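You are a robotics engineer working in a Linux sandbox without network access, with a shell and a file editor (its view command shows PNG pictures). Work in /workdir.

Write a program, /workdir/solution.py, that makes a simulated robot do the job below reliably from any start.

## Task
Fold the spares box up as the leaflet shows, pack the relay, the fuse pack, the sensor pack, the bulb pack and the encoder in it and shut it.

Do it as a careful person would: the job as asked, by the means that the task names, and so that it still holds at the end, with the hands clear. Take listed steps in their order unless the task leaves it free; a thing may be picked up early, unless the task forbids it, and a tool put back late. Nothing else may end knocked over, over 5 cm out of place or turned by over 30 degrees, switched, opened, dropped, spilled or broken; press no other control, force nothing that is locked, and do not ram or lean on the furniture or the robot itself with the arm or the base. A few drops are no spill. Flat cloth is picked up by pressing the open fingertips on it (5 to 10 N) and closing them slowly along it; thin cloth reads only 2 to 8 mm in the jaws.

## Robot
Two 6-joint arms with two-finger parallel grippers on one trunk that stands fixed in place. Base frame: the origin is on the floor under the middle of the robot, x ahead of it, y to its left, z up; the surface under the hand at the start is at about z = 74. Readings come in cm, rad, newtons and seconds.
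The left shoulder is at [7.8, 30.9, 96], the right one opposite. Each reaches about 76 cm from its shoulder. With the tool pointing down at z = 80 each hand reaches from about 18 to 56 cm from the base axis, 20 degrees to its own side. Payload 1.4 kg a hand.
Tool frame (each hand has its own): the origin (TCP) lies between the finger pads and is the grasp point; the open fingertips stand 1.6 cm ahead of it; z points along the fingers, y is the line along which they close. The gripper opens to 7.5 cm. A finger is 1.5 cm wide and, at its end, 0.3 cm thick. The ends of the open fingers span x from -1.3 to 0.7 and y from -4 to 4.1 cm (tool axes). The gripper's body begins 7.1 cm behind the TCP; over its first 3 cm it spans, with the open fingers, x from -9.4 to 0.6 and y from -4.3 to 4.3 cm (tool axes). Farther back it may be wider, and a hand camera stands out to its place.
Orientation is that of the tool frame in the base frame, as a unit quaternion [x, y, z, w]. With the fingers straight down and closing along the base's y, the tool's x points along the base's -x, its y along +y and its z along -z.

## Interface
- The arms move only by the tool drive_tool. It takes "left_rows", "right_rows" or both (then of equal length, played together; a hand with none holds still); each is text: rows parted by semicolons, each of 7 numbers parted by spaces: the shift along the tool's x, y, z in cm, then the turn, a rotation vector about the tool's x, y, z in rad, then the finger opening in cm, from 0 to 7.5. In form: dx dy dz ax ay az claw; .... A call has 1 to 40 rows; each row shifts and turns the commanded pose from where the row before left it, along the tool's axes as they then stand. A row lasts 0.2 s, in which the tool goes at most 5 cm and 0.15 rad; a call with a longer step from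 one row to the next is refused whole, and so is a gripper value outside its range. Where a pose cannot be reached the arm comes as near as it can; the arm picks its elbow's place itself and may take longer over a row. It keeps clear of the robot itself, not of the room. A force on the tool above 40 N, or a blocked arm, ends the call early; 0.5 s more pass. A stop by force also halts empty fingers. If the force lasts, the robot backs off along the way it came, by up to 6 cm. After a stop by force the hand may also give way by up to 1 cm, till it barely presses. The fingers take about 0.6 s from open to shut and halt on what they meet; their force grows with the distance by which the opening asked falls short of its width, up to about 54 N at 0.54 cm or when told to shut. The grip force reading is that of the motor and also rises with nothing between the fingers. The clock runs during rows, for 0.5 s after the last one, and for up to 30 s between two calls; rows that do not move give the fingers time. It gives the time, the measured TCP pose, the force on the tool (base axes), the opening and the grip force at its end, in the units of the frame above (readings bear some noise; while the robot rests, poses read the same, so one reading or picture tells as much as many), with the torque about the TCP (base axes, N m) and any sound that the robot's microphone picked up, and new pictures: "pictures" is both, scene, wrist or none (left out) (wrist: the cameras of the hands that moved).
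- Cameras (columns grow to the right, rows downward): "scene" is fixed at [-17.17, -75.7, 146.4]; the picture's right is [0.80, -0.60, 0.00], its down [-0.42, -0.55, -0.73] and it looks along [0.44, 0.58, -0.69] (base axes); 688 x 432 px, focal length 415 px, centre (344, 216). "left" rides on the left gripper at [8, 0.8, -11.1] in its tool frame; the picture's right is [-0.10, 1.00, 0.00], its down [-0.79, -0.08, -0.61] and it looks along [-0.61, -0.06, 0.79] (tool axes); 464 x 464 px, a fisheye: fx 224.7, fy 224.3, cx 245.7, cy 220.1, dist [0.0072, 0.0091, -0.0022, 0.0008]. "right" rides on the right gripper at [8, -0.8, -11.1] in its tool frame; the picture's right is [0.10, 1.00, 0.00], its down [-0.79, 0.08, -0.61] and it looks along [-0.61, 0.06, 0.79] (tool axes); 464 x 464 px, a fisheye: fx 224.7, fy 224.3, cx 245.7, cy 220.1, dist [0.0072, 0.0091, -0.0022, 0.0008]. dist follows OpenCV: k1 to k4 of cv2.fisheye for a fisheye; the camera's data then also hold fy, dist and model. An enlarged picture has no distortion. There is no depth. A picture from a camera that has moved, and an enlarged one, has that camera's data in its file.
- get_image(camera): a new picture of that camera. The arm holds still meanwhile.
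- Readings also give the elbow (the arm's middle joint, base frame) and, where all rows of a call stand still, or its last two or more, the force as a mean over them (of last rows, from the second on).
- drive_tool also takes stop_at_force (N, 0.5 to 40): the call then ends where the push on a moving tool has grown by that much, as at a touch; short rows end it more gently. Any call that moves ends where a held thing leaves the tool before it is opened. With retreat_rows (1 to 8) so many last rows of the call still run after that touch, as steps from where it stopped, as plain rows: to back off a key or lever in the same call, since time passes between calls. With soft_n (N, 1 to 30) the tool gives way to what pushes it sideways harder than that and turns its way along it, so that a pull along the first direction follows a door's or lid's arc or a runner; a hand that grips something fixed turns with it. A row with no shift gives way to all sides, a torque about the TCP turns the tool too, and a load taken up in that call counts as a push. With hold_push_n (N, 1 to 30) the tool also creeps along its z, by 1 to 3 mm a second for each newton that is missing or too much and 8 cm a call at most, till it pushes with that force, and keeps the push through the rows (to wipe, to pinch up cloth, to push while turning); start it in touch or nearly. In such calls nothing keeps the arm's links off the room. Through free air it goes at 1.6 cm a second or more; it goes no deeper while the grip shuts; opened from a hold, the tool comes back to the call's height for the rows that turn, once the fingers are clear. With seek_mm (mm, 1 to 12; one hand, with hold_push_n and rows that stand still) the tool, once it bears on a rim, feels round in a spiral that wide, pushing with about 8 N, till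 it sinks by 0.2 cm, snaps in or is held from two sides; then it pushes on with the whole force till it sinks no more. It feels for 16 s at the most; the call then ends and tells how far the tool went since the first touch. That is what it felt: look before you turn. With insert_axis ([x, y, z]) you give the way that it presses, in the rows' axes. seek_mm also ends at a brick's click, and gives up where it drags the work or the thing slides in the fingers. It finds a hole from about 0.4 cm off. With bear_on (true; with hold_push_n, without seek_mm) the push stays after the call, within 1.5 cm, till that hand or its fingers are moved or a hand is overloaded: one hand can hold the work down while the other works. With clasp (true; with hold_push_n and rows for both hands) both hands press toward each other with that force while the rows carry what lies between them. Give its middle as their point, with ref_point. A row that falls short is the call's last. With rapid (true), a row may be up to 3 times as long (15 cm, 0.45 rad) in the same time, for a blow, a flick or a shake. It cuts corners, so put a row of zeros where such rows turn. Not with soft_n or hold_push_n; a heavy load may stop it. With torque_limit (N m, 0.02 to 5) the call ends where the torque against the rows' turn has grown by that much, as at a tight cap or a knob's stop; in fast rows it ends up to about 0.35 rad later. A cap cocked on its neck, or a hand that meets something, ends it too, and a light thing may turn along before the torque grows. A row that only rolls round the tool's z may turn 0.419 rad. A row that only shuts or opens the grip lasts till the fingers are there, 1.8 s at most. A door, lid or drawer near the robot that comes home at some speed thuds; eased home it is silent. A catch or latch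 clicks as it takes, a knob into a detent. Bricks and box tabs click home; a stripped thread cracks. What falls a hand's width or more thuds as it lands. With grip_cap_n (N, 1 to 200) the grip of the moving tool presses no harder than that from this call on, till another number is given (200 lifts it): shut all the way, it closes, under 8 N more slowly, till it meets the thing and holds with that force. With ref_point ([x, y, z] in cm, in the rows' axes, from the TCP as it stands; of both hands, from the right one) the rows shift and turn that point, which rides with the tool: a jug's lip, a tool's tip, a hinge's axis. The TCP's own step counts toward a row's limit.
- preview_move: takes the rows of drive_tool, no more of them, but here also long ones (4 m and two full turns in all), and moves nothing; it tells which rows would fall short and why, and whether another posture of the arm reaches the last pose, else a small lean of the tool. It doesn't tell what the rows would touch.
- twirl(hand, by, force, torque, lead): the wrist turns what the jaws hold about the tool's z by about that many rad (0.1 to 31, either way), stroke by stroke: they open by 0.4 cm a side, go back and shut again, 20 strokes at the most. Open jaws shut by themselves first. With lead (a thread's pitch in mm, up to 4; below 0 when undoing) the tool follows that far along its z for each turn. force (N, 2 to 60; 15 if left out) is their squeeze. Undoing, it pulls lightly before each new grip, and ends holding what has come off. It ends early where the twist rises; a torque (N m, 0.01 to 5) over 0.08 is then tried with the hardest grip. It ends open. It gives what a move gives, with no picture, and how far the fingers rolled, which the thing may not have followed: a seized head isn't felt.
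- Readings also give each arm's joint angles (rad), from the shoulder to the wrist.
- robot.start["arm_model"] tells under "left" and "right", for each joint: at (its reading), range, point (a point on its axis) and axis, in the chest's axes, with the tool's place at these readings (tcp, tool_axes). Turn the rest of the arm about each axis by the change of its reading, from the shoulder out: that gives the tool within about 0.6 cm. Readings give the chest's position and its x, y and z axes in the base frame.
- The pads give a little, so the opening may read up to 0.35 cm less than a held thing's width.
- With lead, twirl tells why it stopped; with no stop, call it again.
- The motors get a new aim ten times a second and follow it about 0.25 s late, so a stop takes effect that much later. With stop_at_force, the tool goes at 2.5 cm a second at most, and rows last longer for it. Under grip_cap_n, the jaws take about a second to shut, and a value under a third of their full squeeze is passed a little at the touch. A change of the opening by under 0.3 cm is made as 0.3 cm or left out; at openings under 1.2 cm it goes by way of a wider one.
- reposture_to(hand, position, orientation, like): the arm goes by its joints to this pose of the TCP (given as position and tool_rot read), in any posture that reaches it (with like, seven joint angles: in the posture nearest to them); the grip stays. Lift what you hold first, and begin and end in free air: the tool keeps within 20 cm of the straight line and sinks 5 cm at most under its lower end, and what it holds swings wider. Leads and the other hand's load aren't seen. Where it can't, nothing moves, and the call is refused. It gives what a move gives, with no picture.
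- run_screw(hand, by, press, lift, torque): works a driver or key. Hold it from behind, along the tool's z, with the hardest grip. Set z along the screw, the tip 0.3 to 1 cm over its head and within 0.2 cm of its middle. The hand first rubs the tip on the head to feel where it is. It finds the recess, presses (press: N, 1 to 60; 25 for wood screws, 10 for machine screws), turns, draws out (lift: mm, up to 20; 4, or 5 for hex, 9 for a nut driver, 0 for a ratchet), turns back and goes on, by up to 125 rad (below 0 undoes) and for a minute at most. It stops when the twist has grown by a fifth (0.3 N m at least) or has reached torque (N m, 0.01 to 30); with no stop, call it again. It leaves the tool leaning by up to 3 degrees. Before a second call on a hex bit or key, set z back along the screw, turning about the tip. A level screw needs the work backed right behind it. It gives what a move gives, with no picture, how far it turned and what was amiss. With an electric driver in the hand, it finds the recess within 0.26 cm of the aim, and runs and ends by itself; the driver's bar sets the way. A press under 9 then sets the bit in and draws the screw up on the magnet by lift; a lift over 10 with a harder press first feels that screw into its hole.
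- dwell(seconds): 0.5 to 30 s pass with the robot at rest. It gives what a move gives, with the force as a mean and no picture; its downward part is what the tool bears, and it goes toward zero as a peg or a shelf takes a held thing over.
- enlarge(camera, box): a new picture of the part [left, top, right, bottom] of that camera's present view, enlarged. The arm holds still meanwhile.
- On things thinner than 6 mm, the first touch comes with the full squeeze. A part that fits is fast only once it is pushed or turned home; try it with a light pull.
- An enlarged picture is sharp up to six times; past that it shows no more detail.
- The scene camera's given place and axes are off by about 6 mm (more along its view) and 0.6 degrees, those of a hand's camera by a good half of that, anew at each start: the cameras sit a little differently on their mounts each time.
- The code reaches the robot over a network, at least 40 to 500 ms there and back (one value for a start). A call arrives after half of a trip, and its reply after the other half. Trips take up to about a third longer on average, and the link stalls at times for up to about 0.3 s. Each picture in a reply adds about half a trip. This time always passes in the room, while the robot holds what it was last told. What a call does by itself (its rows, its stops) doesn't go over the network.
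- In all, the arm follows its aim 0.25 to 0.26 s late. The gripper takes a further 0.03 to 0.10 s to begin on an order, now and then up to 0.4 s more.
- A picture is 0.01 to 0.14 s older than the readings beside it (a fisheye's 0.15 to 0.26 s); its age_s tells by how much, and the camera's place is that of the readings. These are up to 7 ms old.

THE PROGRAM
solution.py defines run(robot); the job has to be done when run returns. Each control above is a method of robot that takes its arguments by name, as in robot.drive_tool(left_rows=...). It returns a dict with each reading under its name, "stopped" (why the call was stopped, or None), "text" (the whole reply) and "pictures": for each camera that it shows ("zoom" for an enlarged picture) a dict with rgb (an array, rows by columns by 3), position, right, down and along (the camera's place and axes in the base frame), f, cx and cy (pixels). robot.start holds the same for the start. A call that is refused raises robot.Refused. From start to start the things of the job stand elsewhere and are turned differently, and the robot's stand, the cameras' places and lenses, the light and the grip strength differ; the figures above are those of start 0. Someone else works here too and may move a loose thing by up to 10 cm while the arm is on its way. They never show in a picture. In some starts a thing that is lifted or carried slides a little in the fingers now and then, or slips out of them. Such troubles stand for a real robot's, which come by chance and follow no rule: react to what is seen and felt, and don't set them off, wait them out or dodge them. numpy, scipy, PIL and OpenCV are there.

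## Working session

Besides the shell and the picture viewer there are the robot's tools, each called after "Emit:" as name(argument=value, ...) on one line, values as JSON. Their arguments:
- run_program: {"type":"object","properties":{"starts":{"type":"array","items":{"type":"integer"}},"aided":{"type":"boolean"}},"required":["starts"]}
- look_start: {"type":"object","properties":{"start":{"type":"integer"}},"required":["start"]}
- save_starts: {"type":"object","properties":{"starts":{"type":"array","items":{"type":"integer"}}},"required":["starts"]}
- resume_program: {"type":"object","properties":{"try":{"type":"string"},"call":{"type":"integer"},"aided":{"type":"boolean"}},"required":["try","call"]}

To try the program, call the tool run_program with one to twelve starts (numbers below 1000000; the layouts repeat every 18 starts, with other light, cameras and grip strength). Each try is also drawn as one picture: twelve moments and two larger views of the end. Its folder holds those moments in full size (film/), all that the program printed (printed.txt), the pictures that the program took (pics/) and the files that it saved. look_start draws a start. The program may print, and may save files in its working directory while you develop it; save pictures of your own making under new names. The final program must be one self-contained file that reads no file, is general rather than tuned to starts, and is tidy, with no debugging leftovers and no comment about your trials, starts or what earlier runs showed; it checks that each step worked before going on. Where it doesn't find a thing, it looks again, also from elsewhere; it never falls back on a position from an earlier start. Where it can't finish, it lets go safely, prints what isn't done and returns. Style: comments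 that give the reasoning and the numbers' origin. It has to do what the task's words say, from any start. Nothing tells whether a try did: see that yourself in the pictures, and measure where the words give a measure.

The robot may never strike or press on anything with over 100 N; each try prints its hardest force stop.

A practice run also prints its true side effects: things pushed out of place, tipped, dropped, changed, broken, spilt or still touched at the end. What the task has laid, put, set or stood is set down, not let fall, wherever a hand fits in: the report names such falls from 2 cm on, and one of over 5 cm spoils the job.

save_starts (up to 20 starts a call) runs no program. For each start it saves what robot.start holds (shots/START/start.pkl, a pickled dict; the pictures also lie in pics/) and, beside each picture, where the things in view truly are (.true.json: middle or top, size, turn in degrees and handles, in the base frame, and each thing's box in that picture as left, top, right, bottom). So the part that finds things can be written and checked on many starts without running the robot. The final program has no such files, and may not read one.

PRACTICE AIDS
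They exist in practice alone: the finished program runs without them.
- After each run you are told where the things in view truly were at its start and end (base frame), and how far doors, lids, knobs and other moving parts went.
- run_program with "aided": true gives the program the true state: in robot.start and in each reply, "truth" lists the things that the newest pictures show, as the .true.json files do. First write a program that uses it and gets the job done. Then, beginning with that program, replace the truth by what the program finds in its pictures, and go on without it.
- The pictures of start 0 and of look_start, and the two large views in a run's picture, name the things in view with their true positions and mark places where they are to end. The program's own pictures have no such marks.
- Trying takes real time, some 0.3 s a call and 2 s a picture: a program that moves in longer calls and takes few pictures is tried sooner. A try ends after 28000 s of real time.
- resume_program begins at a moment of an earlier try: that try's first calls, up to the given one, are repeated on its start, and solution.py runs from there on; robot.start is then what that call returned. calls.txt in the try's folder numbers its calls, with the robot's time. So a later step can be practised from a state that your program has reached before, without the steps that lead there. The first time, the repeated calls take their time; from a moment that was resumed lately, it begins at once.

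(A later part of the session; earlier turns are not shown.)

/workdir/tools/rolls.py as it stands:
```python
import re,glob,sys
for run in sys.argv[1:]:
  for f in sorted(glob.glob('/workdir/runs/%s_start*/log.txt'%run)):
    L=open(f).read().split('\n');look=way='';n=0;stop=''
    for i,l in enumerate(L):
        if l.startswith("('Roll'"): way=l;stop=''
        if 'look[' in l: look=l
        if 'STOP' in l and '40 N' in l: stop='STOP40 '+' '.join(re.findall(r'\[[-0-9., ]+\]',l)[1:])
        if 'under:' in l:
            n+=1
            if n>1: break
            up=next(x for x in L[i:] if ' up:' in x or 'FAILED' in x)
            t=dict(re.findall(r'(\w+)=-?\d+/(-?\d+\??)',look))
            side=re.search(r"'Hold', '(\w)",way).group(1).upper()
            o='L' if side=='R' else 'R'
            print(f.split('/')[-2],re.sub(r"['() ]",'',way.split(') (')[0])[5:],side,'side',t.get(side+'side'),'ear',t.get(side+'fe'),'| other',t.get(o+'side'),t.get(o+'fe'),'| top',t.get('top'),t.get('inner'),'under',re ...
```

```bash
cd /workdir && cat src/d_see.py | sed -n 1,241p
```

```text
# ---------------------------------------------------------------------------------------------------- pictures
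def camera_pose(picture):
    u, _, v = np.linalg.svd(np.column_stack([picture["right"], picture["down"], picture["along"]]))
    return pose(u @ v, picture["position"])


def sample(image, px):
    px = np.asarray(px, np.float32)
    rows = px.reshape(-1, px.shape[-2], 2)
    return cv2.remap(image, rows[..., 0], rows[..., 1], cv2.INTER_LINEAR).reshape(px.shape[:-1] + image.shape[2:])


def filled(shape, polygons):
    mask = np.zeros(shape, np.float32)
    for corners in polygons:
        cv2.fillPoly(mask, [np.clip(corners * 8, -4e4, 4e4).round().astype(np.int32)], 1, shift=3)
    return mask


def warmth(rgb):
    """About +0.10 on card, -0.14 on the blue table and 0 on grey; the 60 keeps grain in the dark from counting."""
    return (rgb[..., 0] - rgb[..., 2]) / (rgb.sum(-1) + 60)


class View:
    """A picture with its camera, and with what its colours say about card and table."""

    def __init__(self, picture, T, centres, radii):
        """`centres` and `radii` are the balls that wrap the robot's arms."""
        self.T = T
        self.focal = np.array([picture["f"], picture.get("fy", picture["f"])])
        self.centre = np.array([picture["cx"], picture["cy"]]) - .5
        self.lens = [*picture["dist"][::-1], 1] if picture.get("model") == "fisheye" else None
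        rgb = cv2.GaussianBlur(np.asarray(picture["rgb"], np.float32), (0, 0), .7)
        table = warmth(rgb) < -.1
        if table.sum() > 1000:                       # the table's blue serves as the white balance
            rgb *= np.float32([78, 104, 133]) / np.median(rgb[table], 0)
        self.rgb, self.warm, self.light = rgb, warmth(rgb), rgb.mean(-1)
        self.green = (rgb[..., 1] - (rgb[..., 0] + rgb[..., 2]) / 2) / (rgb.sum(-1) + 60)
        arms = np.zeros(self.light.shape, np.uint8)
        for centre, px, radius in zip(apply(inv(T), centres), self.pixel(centres), radii):
            if centre[2] > 0 and norm(centre) > radius + 1:
                size = np.arcsin(min(radius / norm(centre), .9)) if self.lens else radius / centre[2]
                cv2.circle(arms, tuple(px.astype(int)), int(self.focal[0] * size), 1, -1)
        # Grey is floor or leaflet, unless an arm may be there; then it says nothing, like the fisheye's black corners.
        self.blind = (arms > 0) & (abs(self.warm) < .06) | (self.light < 8)
        card = np.clip((self.warm - .03) / .03, 0, 1) * (self.warm < .22) * (self.light < 225)
        blue = np.clip((-self.warm - .05) / .04, 0, 1)
        self.evidence = (card - np.maximum(blue, .6 * (self.warm < .02)) * ~self.blind).astype(np.float32)
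        # A cut edge shows its flutes as a dark line on the card.
        closed = cv2.morphologyEx(self.light, cv2.MORPH_CLOSE, np.ones((9, 9), np.uint8))
        amid = cv2.blur(card.astype(np.float32), (11, 11))
        self.line = cv2.GaussianBlur(np.clip(1 - self.light / (closed + 1), 0, .5) * (amid > .7), (0, 0), 1.3)
        # At a panel's edge the colour steps by some 5 % a pixel; on bare card it changes by 1 %.
        slope = norm(np.stack([*np.gradient(np.log(self.light + 10)), *np.gradient(3 * self.warm)], -1))
        free = cv2.dilate(self.blind.astype(np.uint8), np.ones((5, 5))) == 0
        self.step = cv2.GaussianBlur((np.minimum(slope, .08) - .025) * (amid > .25) * free, (0, 0), 1.5)

    def pixel(self, points, T=None):
        d = apply(inv(self.T if T is None else T), points)
        if self.lens is None:
            return self.centre + self.focal * d[..., :2] / np.maximum(d[..., 2:], 1e-2)
        r = norm(d[..., :2])[..., None] + 1e-9
        angle = np.arctan2(r, d[..., 2:])
        return self.centre + self.focal * d[..., :2] / r * angle * np.polyval(self.lens, angle ** 2)

    def ray(self, px):
        m = (np.asarray(px, float) - self.centre) / self.focal
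        depth = np.ones_like(m[..., :1])
        if self.lens is not None:
            angle = r = norm(m)[..., None] + 1e-9
            for _ in range(5):
                angle = r / np.polyval(self.lens, angle ** 2)
            m, depth = m / r * np.sin(angle), np.cos(angle)
        return rotate(self.T, unit(np.concatenate([m, depth], -1)))

    def at_height(self, rays, z):
        return self.T[:3, 3] + rays * (z - self.T[2, 3]) / np.minimum(rays[..., 2:], -1e-3)

    def edges(self, box):
        """The box's rim points that are not hidden by it: their numbers, flat places, normals in the picture and
        lengths in pixels, whether they have the background behind them, and whether they show a raised cut edge."""
        T = box.panels()[RIM_PANEL]
        p, out, up = apply(T, RIM), rotate(T, RIM_NORMAL), T[:, :3, 2]
        eye = self.T[:3, 3]
        px = self.pixel(p)
        along = self.pixel(p + .05 * np.cross(up, out)) - px
        n = unit(np.c_[along[:, 1], -along[:, 0]] + 1e-9)
        n *= np.sign(((self.pixel(p + .05 * out) - px) * n).sum(1) + 1e-9)[:, None]
        # Of the card's two faces, the one that reaches farther out in the picture makes the outline.
        face = np.sign(((self.pixel(p + .05 * up) - px) * n).sum(1)) * CARD / 2
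        outer = self.pixel(p + face[:, None] * up)
        far = box.hit(eye, unit(p - eye))
        far[RIM_PANEL, np.arange(len(p))] = np.inf
        shown = np.flatnonzero(far.min(0) > norm(p - eye) - .5)
        clear = np.all([np.isinf(box.hit(eye, self.ray(outer + k * n), .1)).all(0) for k in (3.5, 7)], 0)
        line = ~clear & RIM_CUT & ((unit(eye - p) * out).sum(1) > .25) & (apply(inv(box.base), p)[:, 2] > 1)
        flat = RIM + (face * ~line)[:, None] * Z
        return shown, flat[shown], n[shown], norm(along)[shown] * .6 / .05, clear[shown], line[shown]

    def agreement(self, box, inner=False):
        """Card-coloured pixels inside the box's outline less the table-coloured ones; with `inner`, also the steps
        of light along its cut edges, a full one weighing as much as a band of card 9 pixels wide."""
        px = self.pixel(apply(box.panels()[RIM_PANEL], RIM))
        mask = filled(self.light.shape, [px[RIM_PANEL == k] for k in range(len(NAMES))])
        score = cv2.sumElems(self.evidence * mask)[0]
        if inner:
            index, _, _, length, _, _ = self.edges(box)
            score += 150 * (sample(self.step, px[index]) * length)[RIM_CUT[index]].sum()
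        return score

    def match(self, box, reach):
        """For each expected edge point, the pixel of the likeliest real edge within `reach` pixels across it."""
        index, flat, n, _, clear, line = self.edges(box)
        px = self.pixel(apply(box.panels()[RIM_PANEL[index]], flat))
        keep = (clear | line) & (sample(self.light, px) > 8)
        index, flat, n, line, px = index[keep], flat[keep], n[keep], line[keep], px[keep]
        if len(index) < 10:
            return index[:0], flat[:0], n[:0], n[:0], 0
        steps = np.arange(-reach - 3, reach + 3.01, .5)
        path = px[:, None] + steps[:, None] * n[:, None]
        warm, evidence, dark = sample(self.warm, path), sample(self.evidence, path), sample(self.line, path)
        border = (warm[:, 4:-8] - warm[:, 8:-4]) * (evidence[:, :-12] > .3) * (evidence[:, 12:] < -.3)
        strength = np.where(line[:, None], dark[:, 6:-6] - .04, border) * np.exp(-.3 * (steps[6:-6] / reach) ** 2)
        best = strength.argmax(1)
        rows, mid = np.arange(len(best)), np.clip(best, 1, strength.shape[1] - 2)
        before, peak, after = (strength[rows, mid + k] for k in (-1, 0, 1))
        offset = steps[6:-6][best] + .5 * np.clip(.5 * (before - after) / np.minimum(before - 2 * peak + after, -1e-6), -.5, .5)
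        found = (peak > .04) & (best == mid)
        # An outline point counts as refuted where the picture shows only card, or only table, on both sides of it.
        inner, outer = evidence[:, len(steps) // 2 - 6], evidence[:, len(steps) // 2 + 6]
        refuted = ~line & ~found & ((inner < -.5) | (outer > .5))
        return index[found], flat[found], n[found], (px + offset[:, None] * n)[found], refuted.sum()


def shifted(view, box, slack, unknown):
    """The box moved by up to `slack` cm, and by 4 degrees for each of them, to where its outline has card inside it
    and table outside. Panels that swing with the `unknown` creases are left out."""
    known = ~CARRIES[[NAMES.index(n) for n in unknown]].any(0)
    steps = np.array(list(itertools.product(np.linspace(-1, 1, 11), repeat=3)))
    while slack > .6:
        index, flat, n, _, clear, _ = view.edges(box)
        use = clear & known[RIM_PANEL[index]]
        if use.sum() < 20:
            break
        p = apply(box.panels()[RIM_PANEL[index]], flat)[use][::2]
        across = unit(view.ray(view.pixel(p) + n[use][::2]) - view.ray(view.pixel(p))) * max(slack / 5, .3)
        moves = placed(turn(Z, 4 * slack * steps[:, 2]), box.base[:3, 3] + slack * steps * [1, 1, 0], box.base[:3, 3])
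        inner, outer = (sample(view.evidence, view.pixel(apply(moves[:, None], p + s * across))) for s in (-1, 1))
        # Of places that fit alike, the nearest is taken.
        score = (np.minimum(inner, -outer) + .3 * (inner - outer)).sum(1) - 2 * norm(steps) ** 2
        box, slack = Box(moves[score.argmax()] @ box.base, box.angles), slack / 3
    return box


def swung(view, box, ranges, step):
    """The box with each of the creases, in turn, at the angle in its range that fits best, or at the nearest of those
    that fit alike. A key of `ranges` may name several creases, parted by commas, that bend alike."""
    for names, (low, high) in ranges.items():
        tries = [box.bent(dict.fromkeys(names.split(","), a)) for a in np.linspace(low, high, int((high - low) / step) + 2)]
        box = max(tries, key=lambda b: view.agreement(b, True) - .4 * abs(b[names] - box[names]))
    return box


def decided(view, box, ranges):
    """Whether each of these creases fits clearly better as it is than at any angle that is 25 degrees or more away.
    One that is hidden or seen edge-on fits alike at many; 60 is what a strip of card 8 pixels square counts for."""
    others = [box.bent(dict.fromkeys(names.split(","), a)) for names, ends in ranges.items()
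              for a in np.linspace(*ends, 14) if abs(a * len(names.split(",")) - box[names]) > 25]
    return view.agreement(box, True) > 60 + max((view.agreement(other, True) for other in others), default=-np.inf)


def search(view, box, slack, ranges):
    """Coarse fit of the box's place and of the angles in `ranges`."""
    box = shifted(view, box, slack, [n for names in ranges for n in names.split(",")])
    if len(ranges) == 2:                   # two creases may hide each other's error, so all their pairs are tried
        grids = [[dict.fromkeys(names.split(","), a) for a in np.linspace(*ends, 9)] for names, ends in ranges.items()]
        box = max((box.bent({**a, **b}) for a, b in itertools.product(*grids)), key=view.agreement)
    box = swung(view, box, ranges, 4)
    for step in (.4, .2):
        for _ in range(8):
            best = max([box] + [box.moved(*(s * step * e * [1, 1, 3])) for e in np.eye(3) for s in (1, -1)], key=view.agreement)
            if best is box:
                break
            box = best
    return swung(view, box, ranges, 3)


def refine(view, box, lift, spread, reaches=(10, 6, 4, 3)):
    """Fine fit to the edges. `lift` (cm) and `spread` (degrees, for each crease) say how far the box may seem to be
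    off the table and its creases off their known angles. Returns the box, the edge points that agree with it and
    the number that don't."""
    known = box.angles
    weight = 1 / np.r_[5, 5, lift, lift * 2, lift * 2, 15, spread[1:]] ** 2
    for reach in reaches:
        index, flat, n, seen, refuted = view.match(box, reach)
        if len(index) < 15:
            return box, None, refuted
        for _ in range(3):
            T = box.panels()
            p = apply(T[RIM_PANEL[index]], flat)
            miss = ((view.pixel(p) - seen) * n).sum(1)
            slope = np.stack([((view.pixel(p + .01 * e) - seen) * n).sum(1) - miss for e in np.eye(3)], 1) / .01
            axes = np.vstack([np.eye(3), rotate(T, AXIS)[1:]])
            pivots = np.vstack([np.tile(T[0, :3, 3], (3, 1)), apply(T, PIVOT)[1:]])
            swings = (np.cross(axes, p[:, None] - pivots) * slope[:, None]).sum(-1) * np.radians(1)
            J = np.c_[slope, swings * np.vstack([np.ones((3, len(p))), CARRIES[1:, RIM_PANEL[index]]]).T]
            # Neighbouring points share their errors, so each counts as good to 2 pixels only.
            w = .25 / (1 + (3 * miss / reach) ** 2) ** 2
            off = np.r_[0, 0, T[0, 2, 3] - TABLE - CARD / 2, np.degrees([-T[0, 1, 2], T[0, 0, 2]]), 0, (box.angles - known)[1:]]
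            x = -np.linalg.solve(J.T @ (J * w[:, None]) + np.diag(weight), J.T @ (w * miss) + weight * off)
            box = Box(pose(spin(np.radians(x[3:6])) @ T[0, :3, :3], T[0, :3, 3] + x[:3]), box.angles + np.r_[0, x[6:]])
    good = abs(miss) < 1.5
    return box, (index[good], flat[good], n[good], seen[good]), refuted + (~good).sum()


# The table is mapped in cells of 0.5 cm, over all that the arms can reach.
CELL, CORNER = 0.5, np.array([-10.0, -90.0])
GRID = np.stack([*np.meshgrid(*(c + CELL * np.arange(n) for c, n in zip(CORNER, (220, 320))), indexing="ij"),
                 np.full((220, 320), TABLE)], -1)


def lookup(field, points):
    cell = np.clip(np.round((points[..., :2] - CORNER) / CELL).astype(int), 0, np.array(field.shape) - 1)
    return field[cell[..., 0], cell[..., 1]]


def find_blank(views):
    """The flat blank: where its shape covers the most card and the least table, tried every cm and 4 degrees."""
    seen = sum(sample(v.evidence, v.pixel(GRID[::2, ::2])) for v in views).astype(np.float32)
    best = -np.inf
    for yaw in range(0, 360, 4):
        shape = filled((73, 73), [(corners @ turn(Z, yaw)[:2, :2].T + 36)[:, ::-1] for corners in OUTLINE])
        # Card just outside the outline speaks against a place, too.
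        score = cv2.filter2D(seen, -1, 2 * shape - cv2.dilate(shape, np.ones((5, 5))), borderType=cv2.BORDER_CONSTANT)
        cell = np.unravel_index(score.argmax(), score.shape)
        if score[cell] > best:
            best, box = score[cell], Box(pose(turn(Z, yaw), GRID[::2, ::2][cell] + CARD / 2 * Z))
    return box, best
```

```bash
cd /workdir && grep -h -E "^     (up|under): " runs/049_start*/log.txt | cut -c1-120 | head -70; cd tools; python3 rolls.py 049 2>/dev/null | cut -c1-200 | head -30
```

```text
     under: in [11.52  0.41  0.79] out [11.52  0.41  0.79] tilt -49.3 op 0.00 g0 F [0 1 2]
     up: in [-1.88  0.13  8.05] out [2.46 0.13 3.37] tilt -47.2 op 6.38 g0 F [0 5 0]
     up: in [-7.4  -0.09 18.91] out [-0.83 -0.04 15.38] tilt -28.4 op 7.46 g0 F [ 4 -4  1]
     up: in [-7.73 -0.46 20.51] out [-2.25 -0.43 15.45] tilt -42.7 op 7.46 g0 F [ 3 -4  0]
     up: in [-15.01  -0.43  14.69] out [-8.1  -0.43 11.79] tilt -22.8 op 7.50 g0 F [-3 -2  1]
     under: in [11.55  0.4   0.7 ] out [11.55  0.4   0.7 ] tilt -49.2 op 0.00 g0 F [0 0 0]
     up: in [0.44 0.34 6.3 ] out [5.24 0.64 1.93] tilt -40.8 op 6.50 g1 F [-2  9  1]
     under: in [7.34 0.72 3.28] out [7.61 0.72 2.95] tilt -51.5 op 0.43 g0 F [-3  4  3]
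     up: in [0.51 0.38 4.56] out [5.18 0.71 1.07] tilt -35.1 op 5.84 g2 F [-4 13  2]
     under: in [7.65 0.52 3.03] out [7.75 0.52 2.9 ] tilt -51.1 op 0.17 g0 F [-2  2  2]
     up: in [0.67 0.13 4.25] out [5.34 0.41 0.8 ] tilt -35.7 op 5.81 g2 F [-6 11  1]
     under: in [6.9  0.09 3.54] out [7.14 0.07 3.22] tilt -52.2 op 0.40 g0 F [-1  4  3]
     up: in [ 0.56 -0.4   4.18] out [ 5.17 -0.07  0.82] tilt -35.2 op 5.71 g2 F [-5  9  0]
     under: in [7.22 0.29 3.3 ] out [7.42 0.28 3.04] tilt -51.5 op 0.33 g0 F [-2  3  2]
     up: in [-0.09 -0.73  5.03] out [ 4.46 -0.49  1.53] tilt -36.9 op 5.74 g2 F [-4 11  1]
     under: in [6.81 0.59 3.59] out [7.21 0.59 3.1 ] tilt -51.5 op 0.63 g0 F [-2  3  4]
     up: in [0.27 0.3  3.96] out [4.57 0.58 0.96] tilt -33.2 op 5.25 g1 F [-5 14  4]
     under: in [6.07 0.28 4.29] out [6.76 0.24 3.41] tilt -52.7 op 1.12 g0 F [-2  4  5]
     up: in [ 0.24 -0.24  4.12] out [4.47 0.05 1.09] tilt -34.7 op 5.21 g3 F [-3 11  4]
     under: in [6.59 0.59 3.35] out [7.07 0.57 2.76] tilt -51.5 op 0.76 g0 F [ 0  1 -3]
     up: in [-0.63 -0.05  5.15] out [3.52 0.13 2.1 ] tilt -36.3 op 5.15 g2 F [-4 11  1]
     under: in [ 8.47  0.97 -0.03] out [ 8.47  0.97 -0.03] tilt -49.6 op 0.00 g37 F [6 4 2]
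     up: in [-2.39 -0.01  8.2 ] out [ 1.82 -0.07  3.52] tilt -48.3 op 6.29 g0 F [ 7 -2 -2]
     under: in [ 0.17 -0.03  9.1 ] out [ 4.64 -0.34  4.68] tilt -46.2 op 6.29 g0 F [ 2 -1  0]
     up: in [-4.51  0.32  7.47] out [-0.9   0.25  4.91] tilt -35.9 op 4.43 g0 F [-3  5  6]
     under: in [-0.13  0.46  7.83] out [3.14 0.28 3.53] tilt -53.7 op 5.40 g0 F [0 0 1]
     up: in [-3.86  0.57  4.9 ] out [-0.37  0.68  2.64] tilt -32.3 op 4.16 g1 F [4 1 2]
     up: in [-6.11 -0.29 20.94] out [-0.74 -0.34 15.78] tilt -43.8 op 7.45 g0 F [ 3 -2  0]
     under: in [11.41  0.48  0.78] out [11.41  0.48  0.78] tilt -48.2 op 0.00 g0 F [0 1 1]
     up: in [0.36 0.02 6.12] out [5.17 0.33 1.9 ] tilt -39.7 op 6.41 g2 F [-3 10  3]
     under: in [6.94 0.27 3.81] out [7.52 0.25 3.06] tilt -52.1 op 0.95 g0 F [-1  3  3]
     up: in [0.33 0.25 4.47] out [4.89 0.47 1.04] tilt -37.0 op 5.71 g2 F [-5 10  3]
     under: in [7.18 0.37 3.71] out [7.83 0.34 2.9 ] tilt -51.8 op 1.04 g0 F [-2  2  3]
     up: in [0.3  0.06 4.84] out [4.94 0.34 1.2 ] tilt -37.4 op 5.91 g2 F [-4 12  1]
     under: in [7.07 0.44 3.46] out [7.58 0.42 2.83] tilt -51.2 op 0.81 g0 F [-2  2  3]
     up: in [ 0.32 -0.14  4.39] out [4.84 0.15 1.04] tilt -35.7 op 5.63 g2 F [-2 11  1]
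     under: in [6.5  0.93 3.02] out [7.21 0.91 2.15] tilt -51.3 op 1.12 g0 F [ 1 -1 -6]
     up: in [-0.44 -0.19  4.65] out [3.69 0.05 1.6 ] tilt -35.0 op 5.15 g2 F [-1  9  3]
     under: in [ 5.1  -0.03  5.91] out [ 6.66 -0.14  3.86] tilt -54.1 op 2.58 g0 F [ 1 -1 -2]
     up: in [-2.07  0.03  5.58] out [1.91 0.07 2.83] tilt -34.3 op 4.84 g0 F [2 2 2]
     under: in [ 3.63 -0.38  6.93] out [ 7.57 -0.51  3.88] tilt -38.1 op 4.98 g0 F [-3  3  2]
     up: in [-2.85  0.03  5.99] out [1.11 0.04 3.62] tilt -30.9 op 4.62 g0 F [-2  7  5]
     under: in [10.83  0.48  0.57] out [10.83  0.48  0.57] tilt -49.0 op 0.00 g0 F [-2  0  1]
     up: in [0.43 0.08 6.25] out [5.17 0.35 1.93] tilt -42.4 op 6.42 g1 F [-2  8  1]
     under: in [5.93 0.51 4.56] out [7.33 0.49 2.8 ] tilt -51.7 op 2.24 g0 F [ 0  0 -3]
     up: in [-2.04  0.3   5.45] out [2.08 0.44 2.47] tilt -35.5 op 5.09 g1 F [-2  5  2]
     under: in [4.01 0.22 6.46] out [7.6  0.15 3.  ] tilt -44.0 op 4.98 g0 F [-2  3  0]
     up: in [-2.67  0.23  5.9 ] out [1.37 0.24 2.99] tilt -35.7 op 4.98 g1 F [-4  4  3]
     under: in [8.63 0.05 1.33] out [8.63 0.05 1.33] tilt -51.1 op 0.00 g42 F [-2  3  3]
     up: in [-1.64  0.37  7.87] out [2.66 0.3  3.27] tilt -46.9 op 6.30 g0 F [-3  3 -2]
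     under: in [1.48 0.12 8.29] out [ 5.35 -0.    3.31] tilt -52.5 op 6.30 g0 F [-2  2  1]
     up: in [-3.91 -0.17  8.31] out [-0.23 -0.28  4.84] tilt -43.7 op 5.05 g56 F [-2  5  6]
     under: in [ 1.81 -0.02  8.08] out [ 6.76 -0.12  3.18] tilt -44.7 op 6.96 g0 F [-3  2  2]
     up: in [-3.    0.04  6.79] out [0.88 0.03 3.51] tilt -40.2 op 5.08 g0 F [-5  4  3]
     up: in [-5.88 -0.13 19.86] out [-0.42 -0.1  14.73] tilt -43.4 op 7.49 g0 F [ 9 -1  1]
     under: in [9.04 1.33 0.69] out [9.04 1.33 0.69] tilt -49.5 op 0.00 g0 F [0 0 1]
     up: in [-1.21  0.54  6.78] out [3.27 0.72 2.25] tilt -44.5 op 6.37 g0 F [ 1  6 -1]
     up: in [-6.98 -0.01 19.82] out [-0.97  0.08 15.33] tilt -37.1 op 7.50 g0 F [ 6 -6  2]
     up: in [-15.12  -0.53  15.  ] out [-8.24 -0.46 12.02] tilt -23.7 op 7.50 g0 F [ 1 -2  0]
     under: in [10.01  0.67  0.08] out [10.01  0.67  0.08] tilt -50.2 op 0.00 g30 F [ 7  2 -2]
     up: in [-1.67  0.42  7.79] out [2.58 0.38 2.99] tilt -48.8 op 6.41 g0 F [ 4  0 -2]
     under: in [0.93 0.34 8.15] out [6.01 0.18 3.23] tilt -44.9 op 7.08 g0 F [1 0 1]
     up: in [-3.89  0.61  5.92] out [0.03 0.63 2.66] tilt -39.7 op 5.10 g1 F [ 5 -2  0]
     under: in [0.14 0.27 7.46] out [3.39 0.11 3.19] tilt -53.7 op 5.37 g0 F [ 3 -1  0]
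     up: in [-3.71  0.34  4.81] out [-0.25  0.38  2.67] tilt -31.4 op 4.06 g1 F [4 1 2]
     under: in [8.73 1.28 0.42] out [8.73 1.28 0.42] tilt -50.0 op 0.00 g46 F [2 1 3]
     up: in [-0.05  0.3   6.89] out [4.52 0.6  2.35] tilt -43.3 op 6.44 g2 F [ 2  5 -4]
     under: in [6.89 0.93 3.02] out [7.14 0.93 2.71] tilt -51.6 op 0.40 g0 F [0 1 3]
     up: in [-0.67  0.84  5.19] out [3.89 1.31 1.3 ] tilt -38.0 op 6.01 g2 F [-1  8 -4]
     under: in [9.   0.46 0.43] out [9.   0.46 0.43] tilt -49.2 op 0.00 g38 F [-2  2  2]
049_start0 2,-50,left,1,-30 L side 90 ear 84 | other 85? 81 | top 22 2 under [11.52  0.41  0.79] up [-1.88 0.13 8.05] [0 5 0] STOP40 [-1.4, 2.8, 4.8] [2.8, 0.4, 16.8] [-0.3, -0.2, 0.2] [-0.2, 0.2, -0.
049_start1 2,-50,left,1,-30 L side 90 ear 78 | other 80? 79 | top 22 -1 under [11.55  0.4   0.7 ] up [0.44 0.34 6.3 ] [-2 9 1] STOP40 [-2.4, 3.8, 7.1] [-2.6, -0.1, 16.6] [0.4, -0.9, -2.8] [3.5, 0.7, 1
049_start10 2,-50,left,1,-30 L side 90 ear 83 | other 79? 86 | top 27 1 under [ 8.47  0.97 -0.03] up [-2.39 -0.01 8.2 ] [ 7 -2 -2] 
049_start11 2,-50,left,1,-30 L side 90 ear 79 | other 84? 81 | top 22 2 under [11.41  0.48  0.78] up [0.36 0.02 6.12] [-3 10 3] STOP40 [-2.7, 1.5, 5.1] [0.4, 1.2, 15.7] [1.0, 0.0, 0.1] [-0.6, -0.6, 0.
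049_start12 2,-50,left,1,0 R side 90 ear 82 | other 86? 81 | top 24 1 under [10.83  0.48  0.57] up [0.43 0.08 6.25] [-2 8 1] STOP40 [1.2, 0.9, 3.5] [-1.0, 0.4, 19.6] [0.0, 0.2, 1.3] [-0.6, 0.6, 0.8]
049_start2 2,-50,left,1,0 R side 91 ear 88 | other 82? 82 | top 27 -1 under [8.63 0.05 1.33] up [-1.64 0.37 7.87] [-3 3 -2] 
049_start4 2,-50,left,1,-30 L side 90 ear 80 | other 84? 84 | top 24 2 under [9.04 1.33 0.69] up [-1.21 0.54 6.78] [ 1 6 -1] STOP40 [-1.3, 2.6, 6.3] [2.7, 0.2, 18.4] [2.3, -1.0, -0.8] [-0.3, 0.9, 0.6]
049_start5 -2,-50,left,1,-30 L side 90 ear 81 | other 80? 88 | top 21 2 under [10.01  0.67  0.08] up [-1.67 0.42 7.79] [ 4 0 -2] 
049_start6 -2,-50,left,1,-30 L side 90 ear 81 | other 80? 82 | top 23 2 under [8.73 1.28 0.42] up [-0.05 0.3 6.89] [ 2 5 -4] 
049_start7 2,-50,left,1,0 R side 90 ear 82 | other 81? 84 | top 20 7 under [9.   0.46 0.43] up [-1.84 0.39 8.13] [-2 3 0] 
049_start8 -2,-50,left,1,-30 L side 91 ear 80 | other 82? 88 | top 22 2 under [10.04  0.37 -0.03] up [-1.8 -0.05 8.07] [10 -2 -2] 
049_start9 -2,-50,left,1,-30 L side 90 ear 85 | other 83? 83 | top 26 5 under [7.96 1.03 1.25] up [-2.12 0.64 7.76] [ 2 1 -2] 
```

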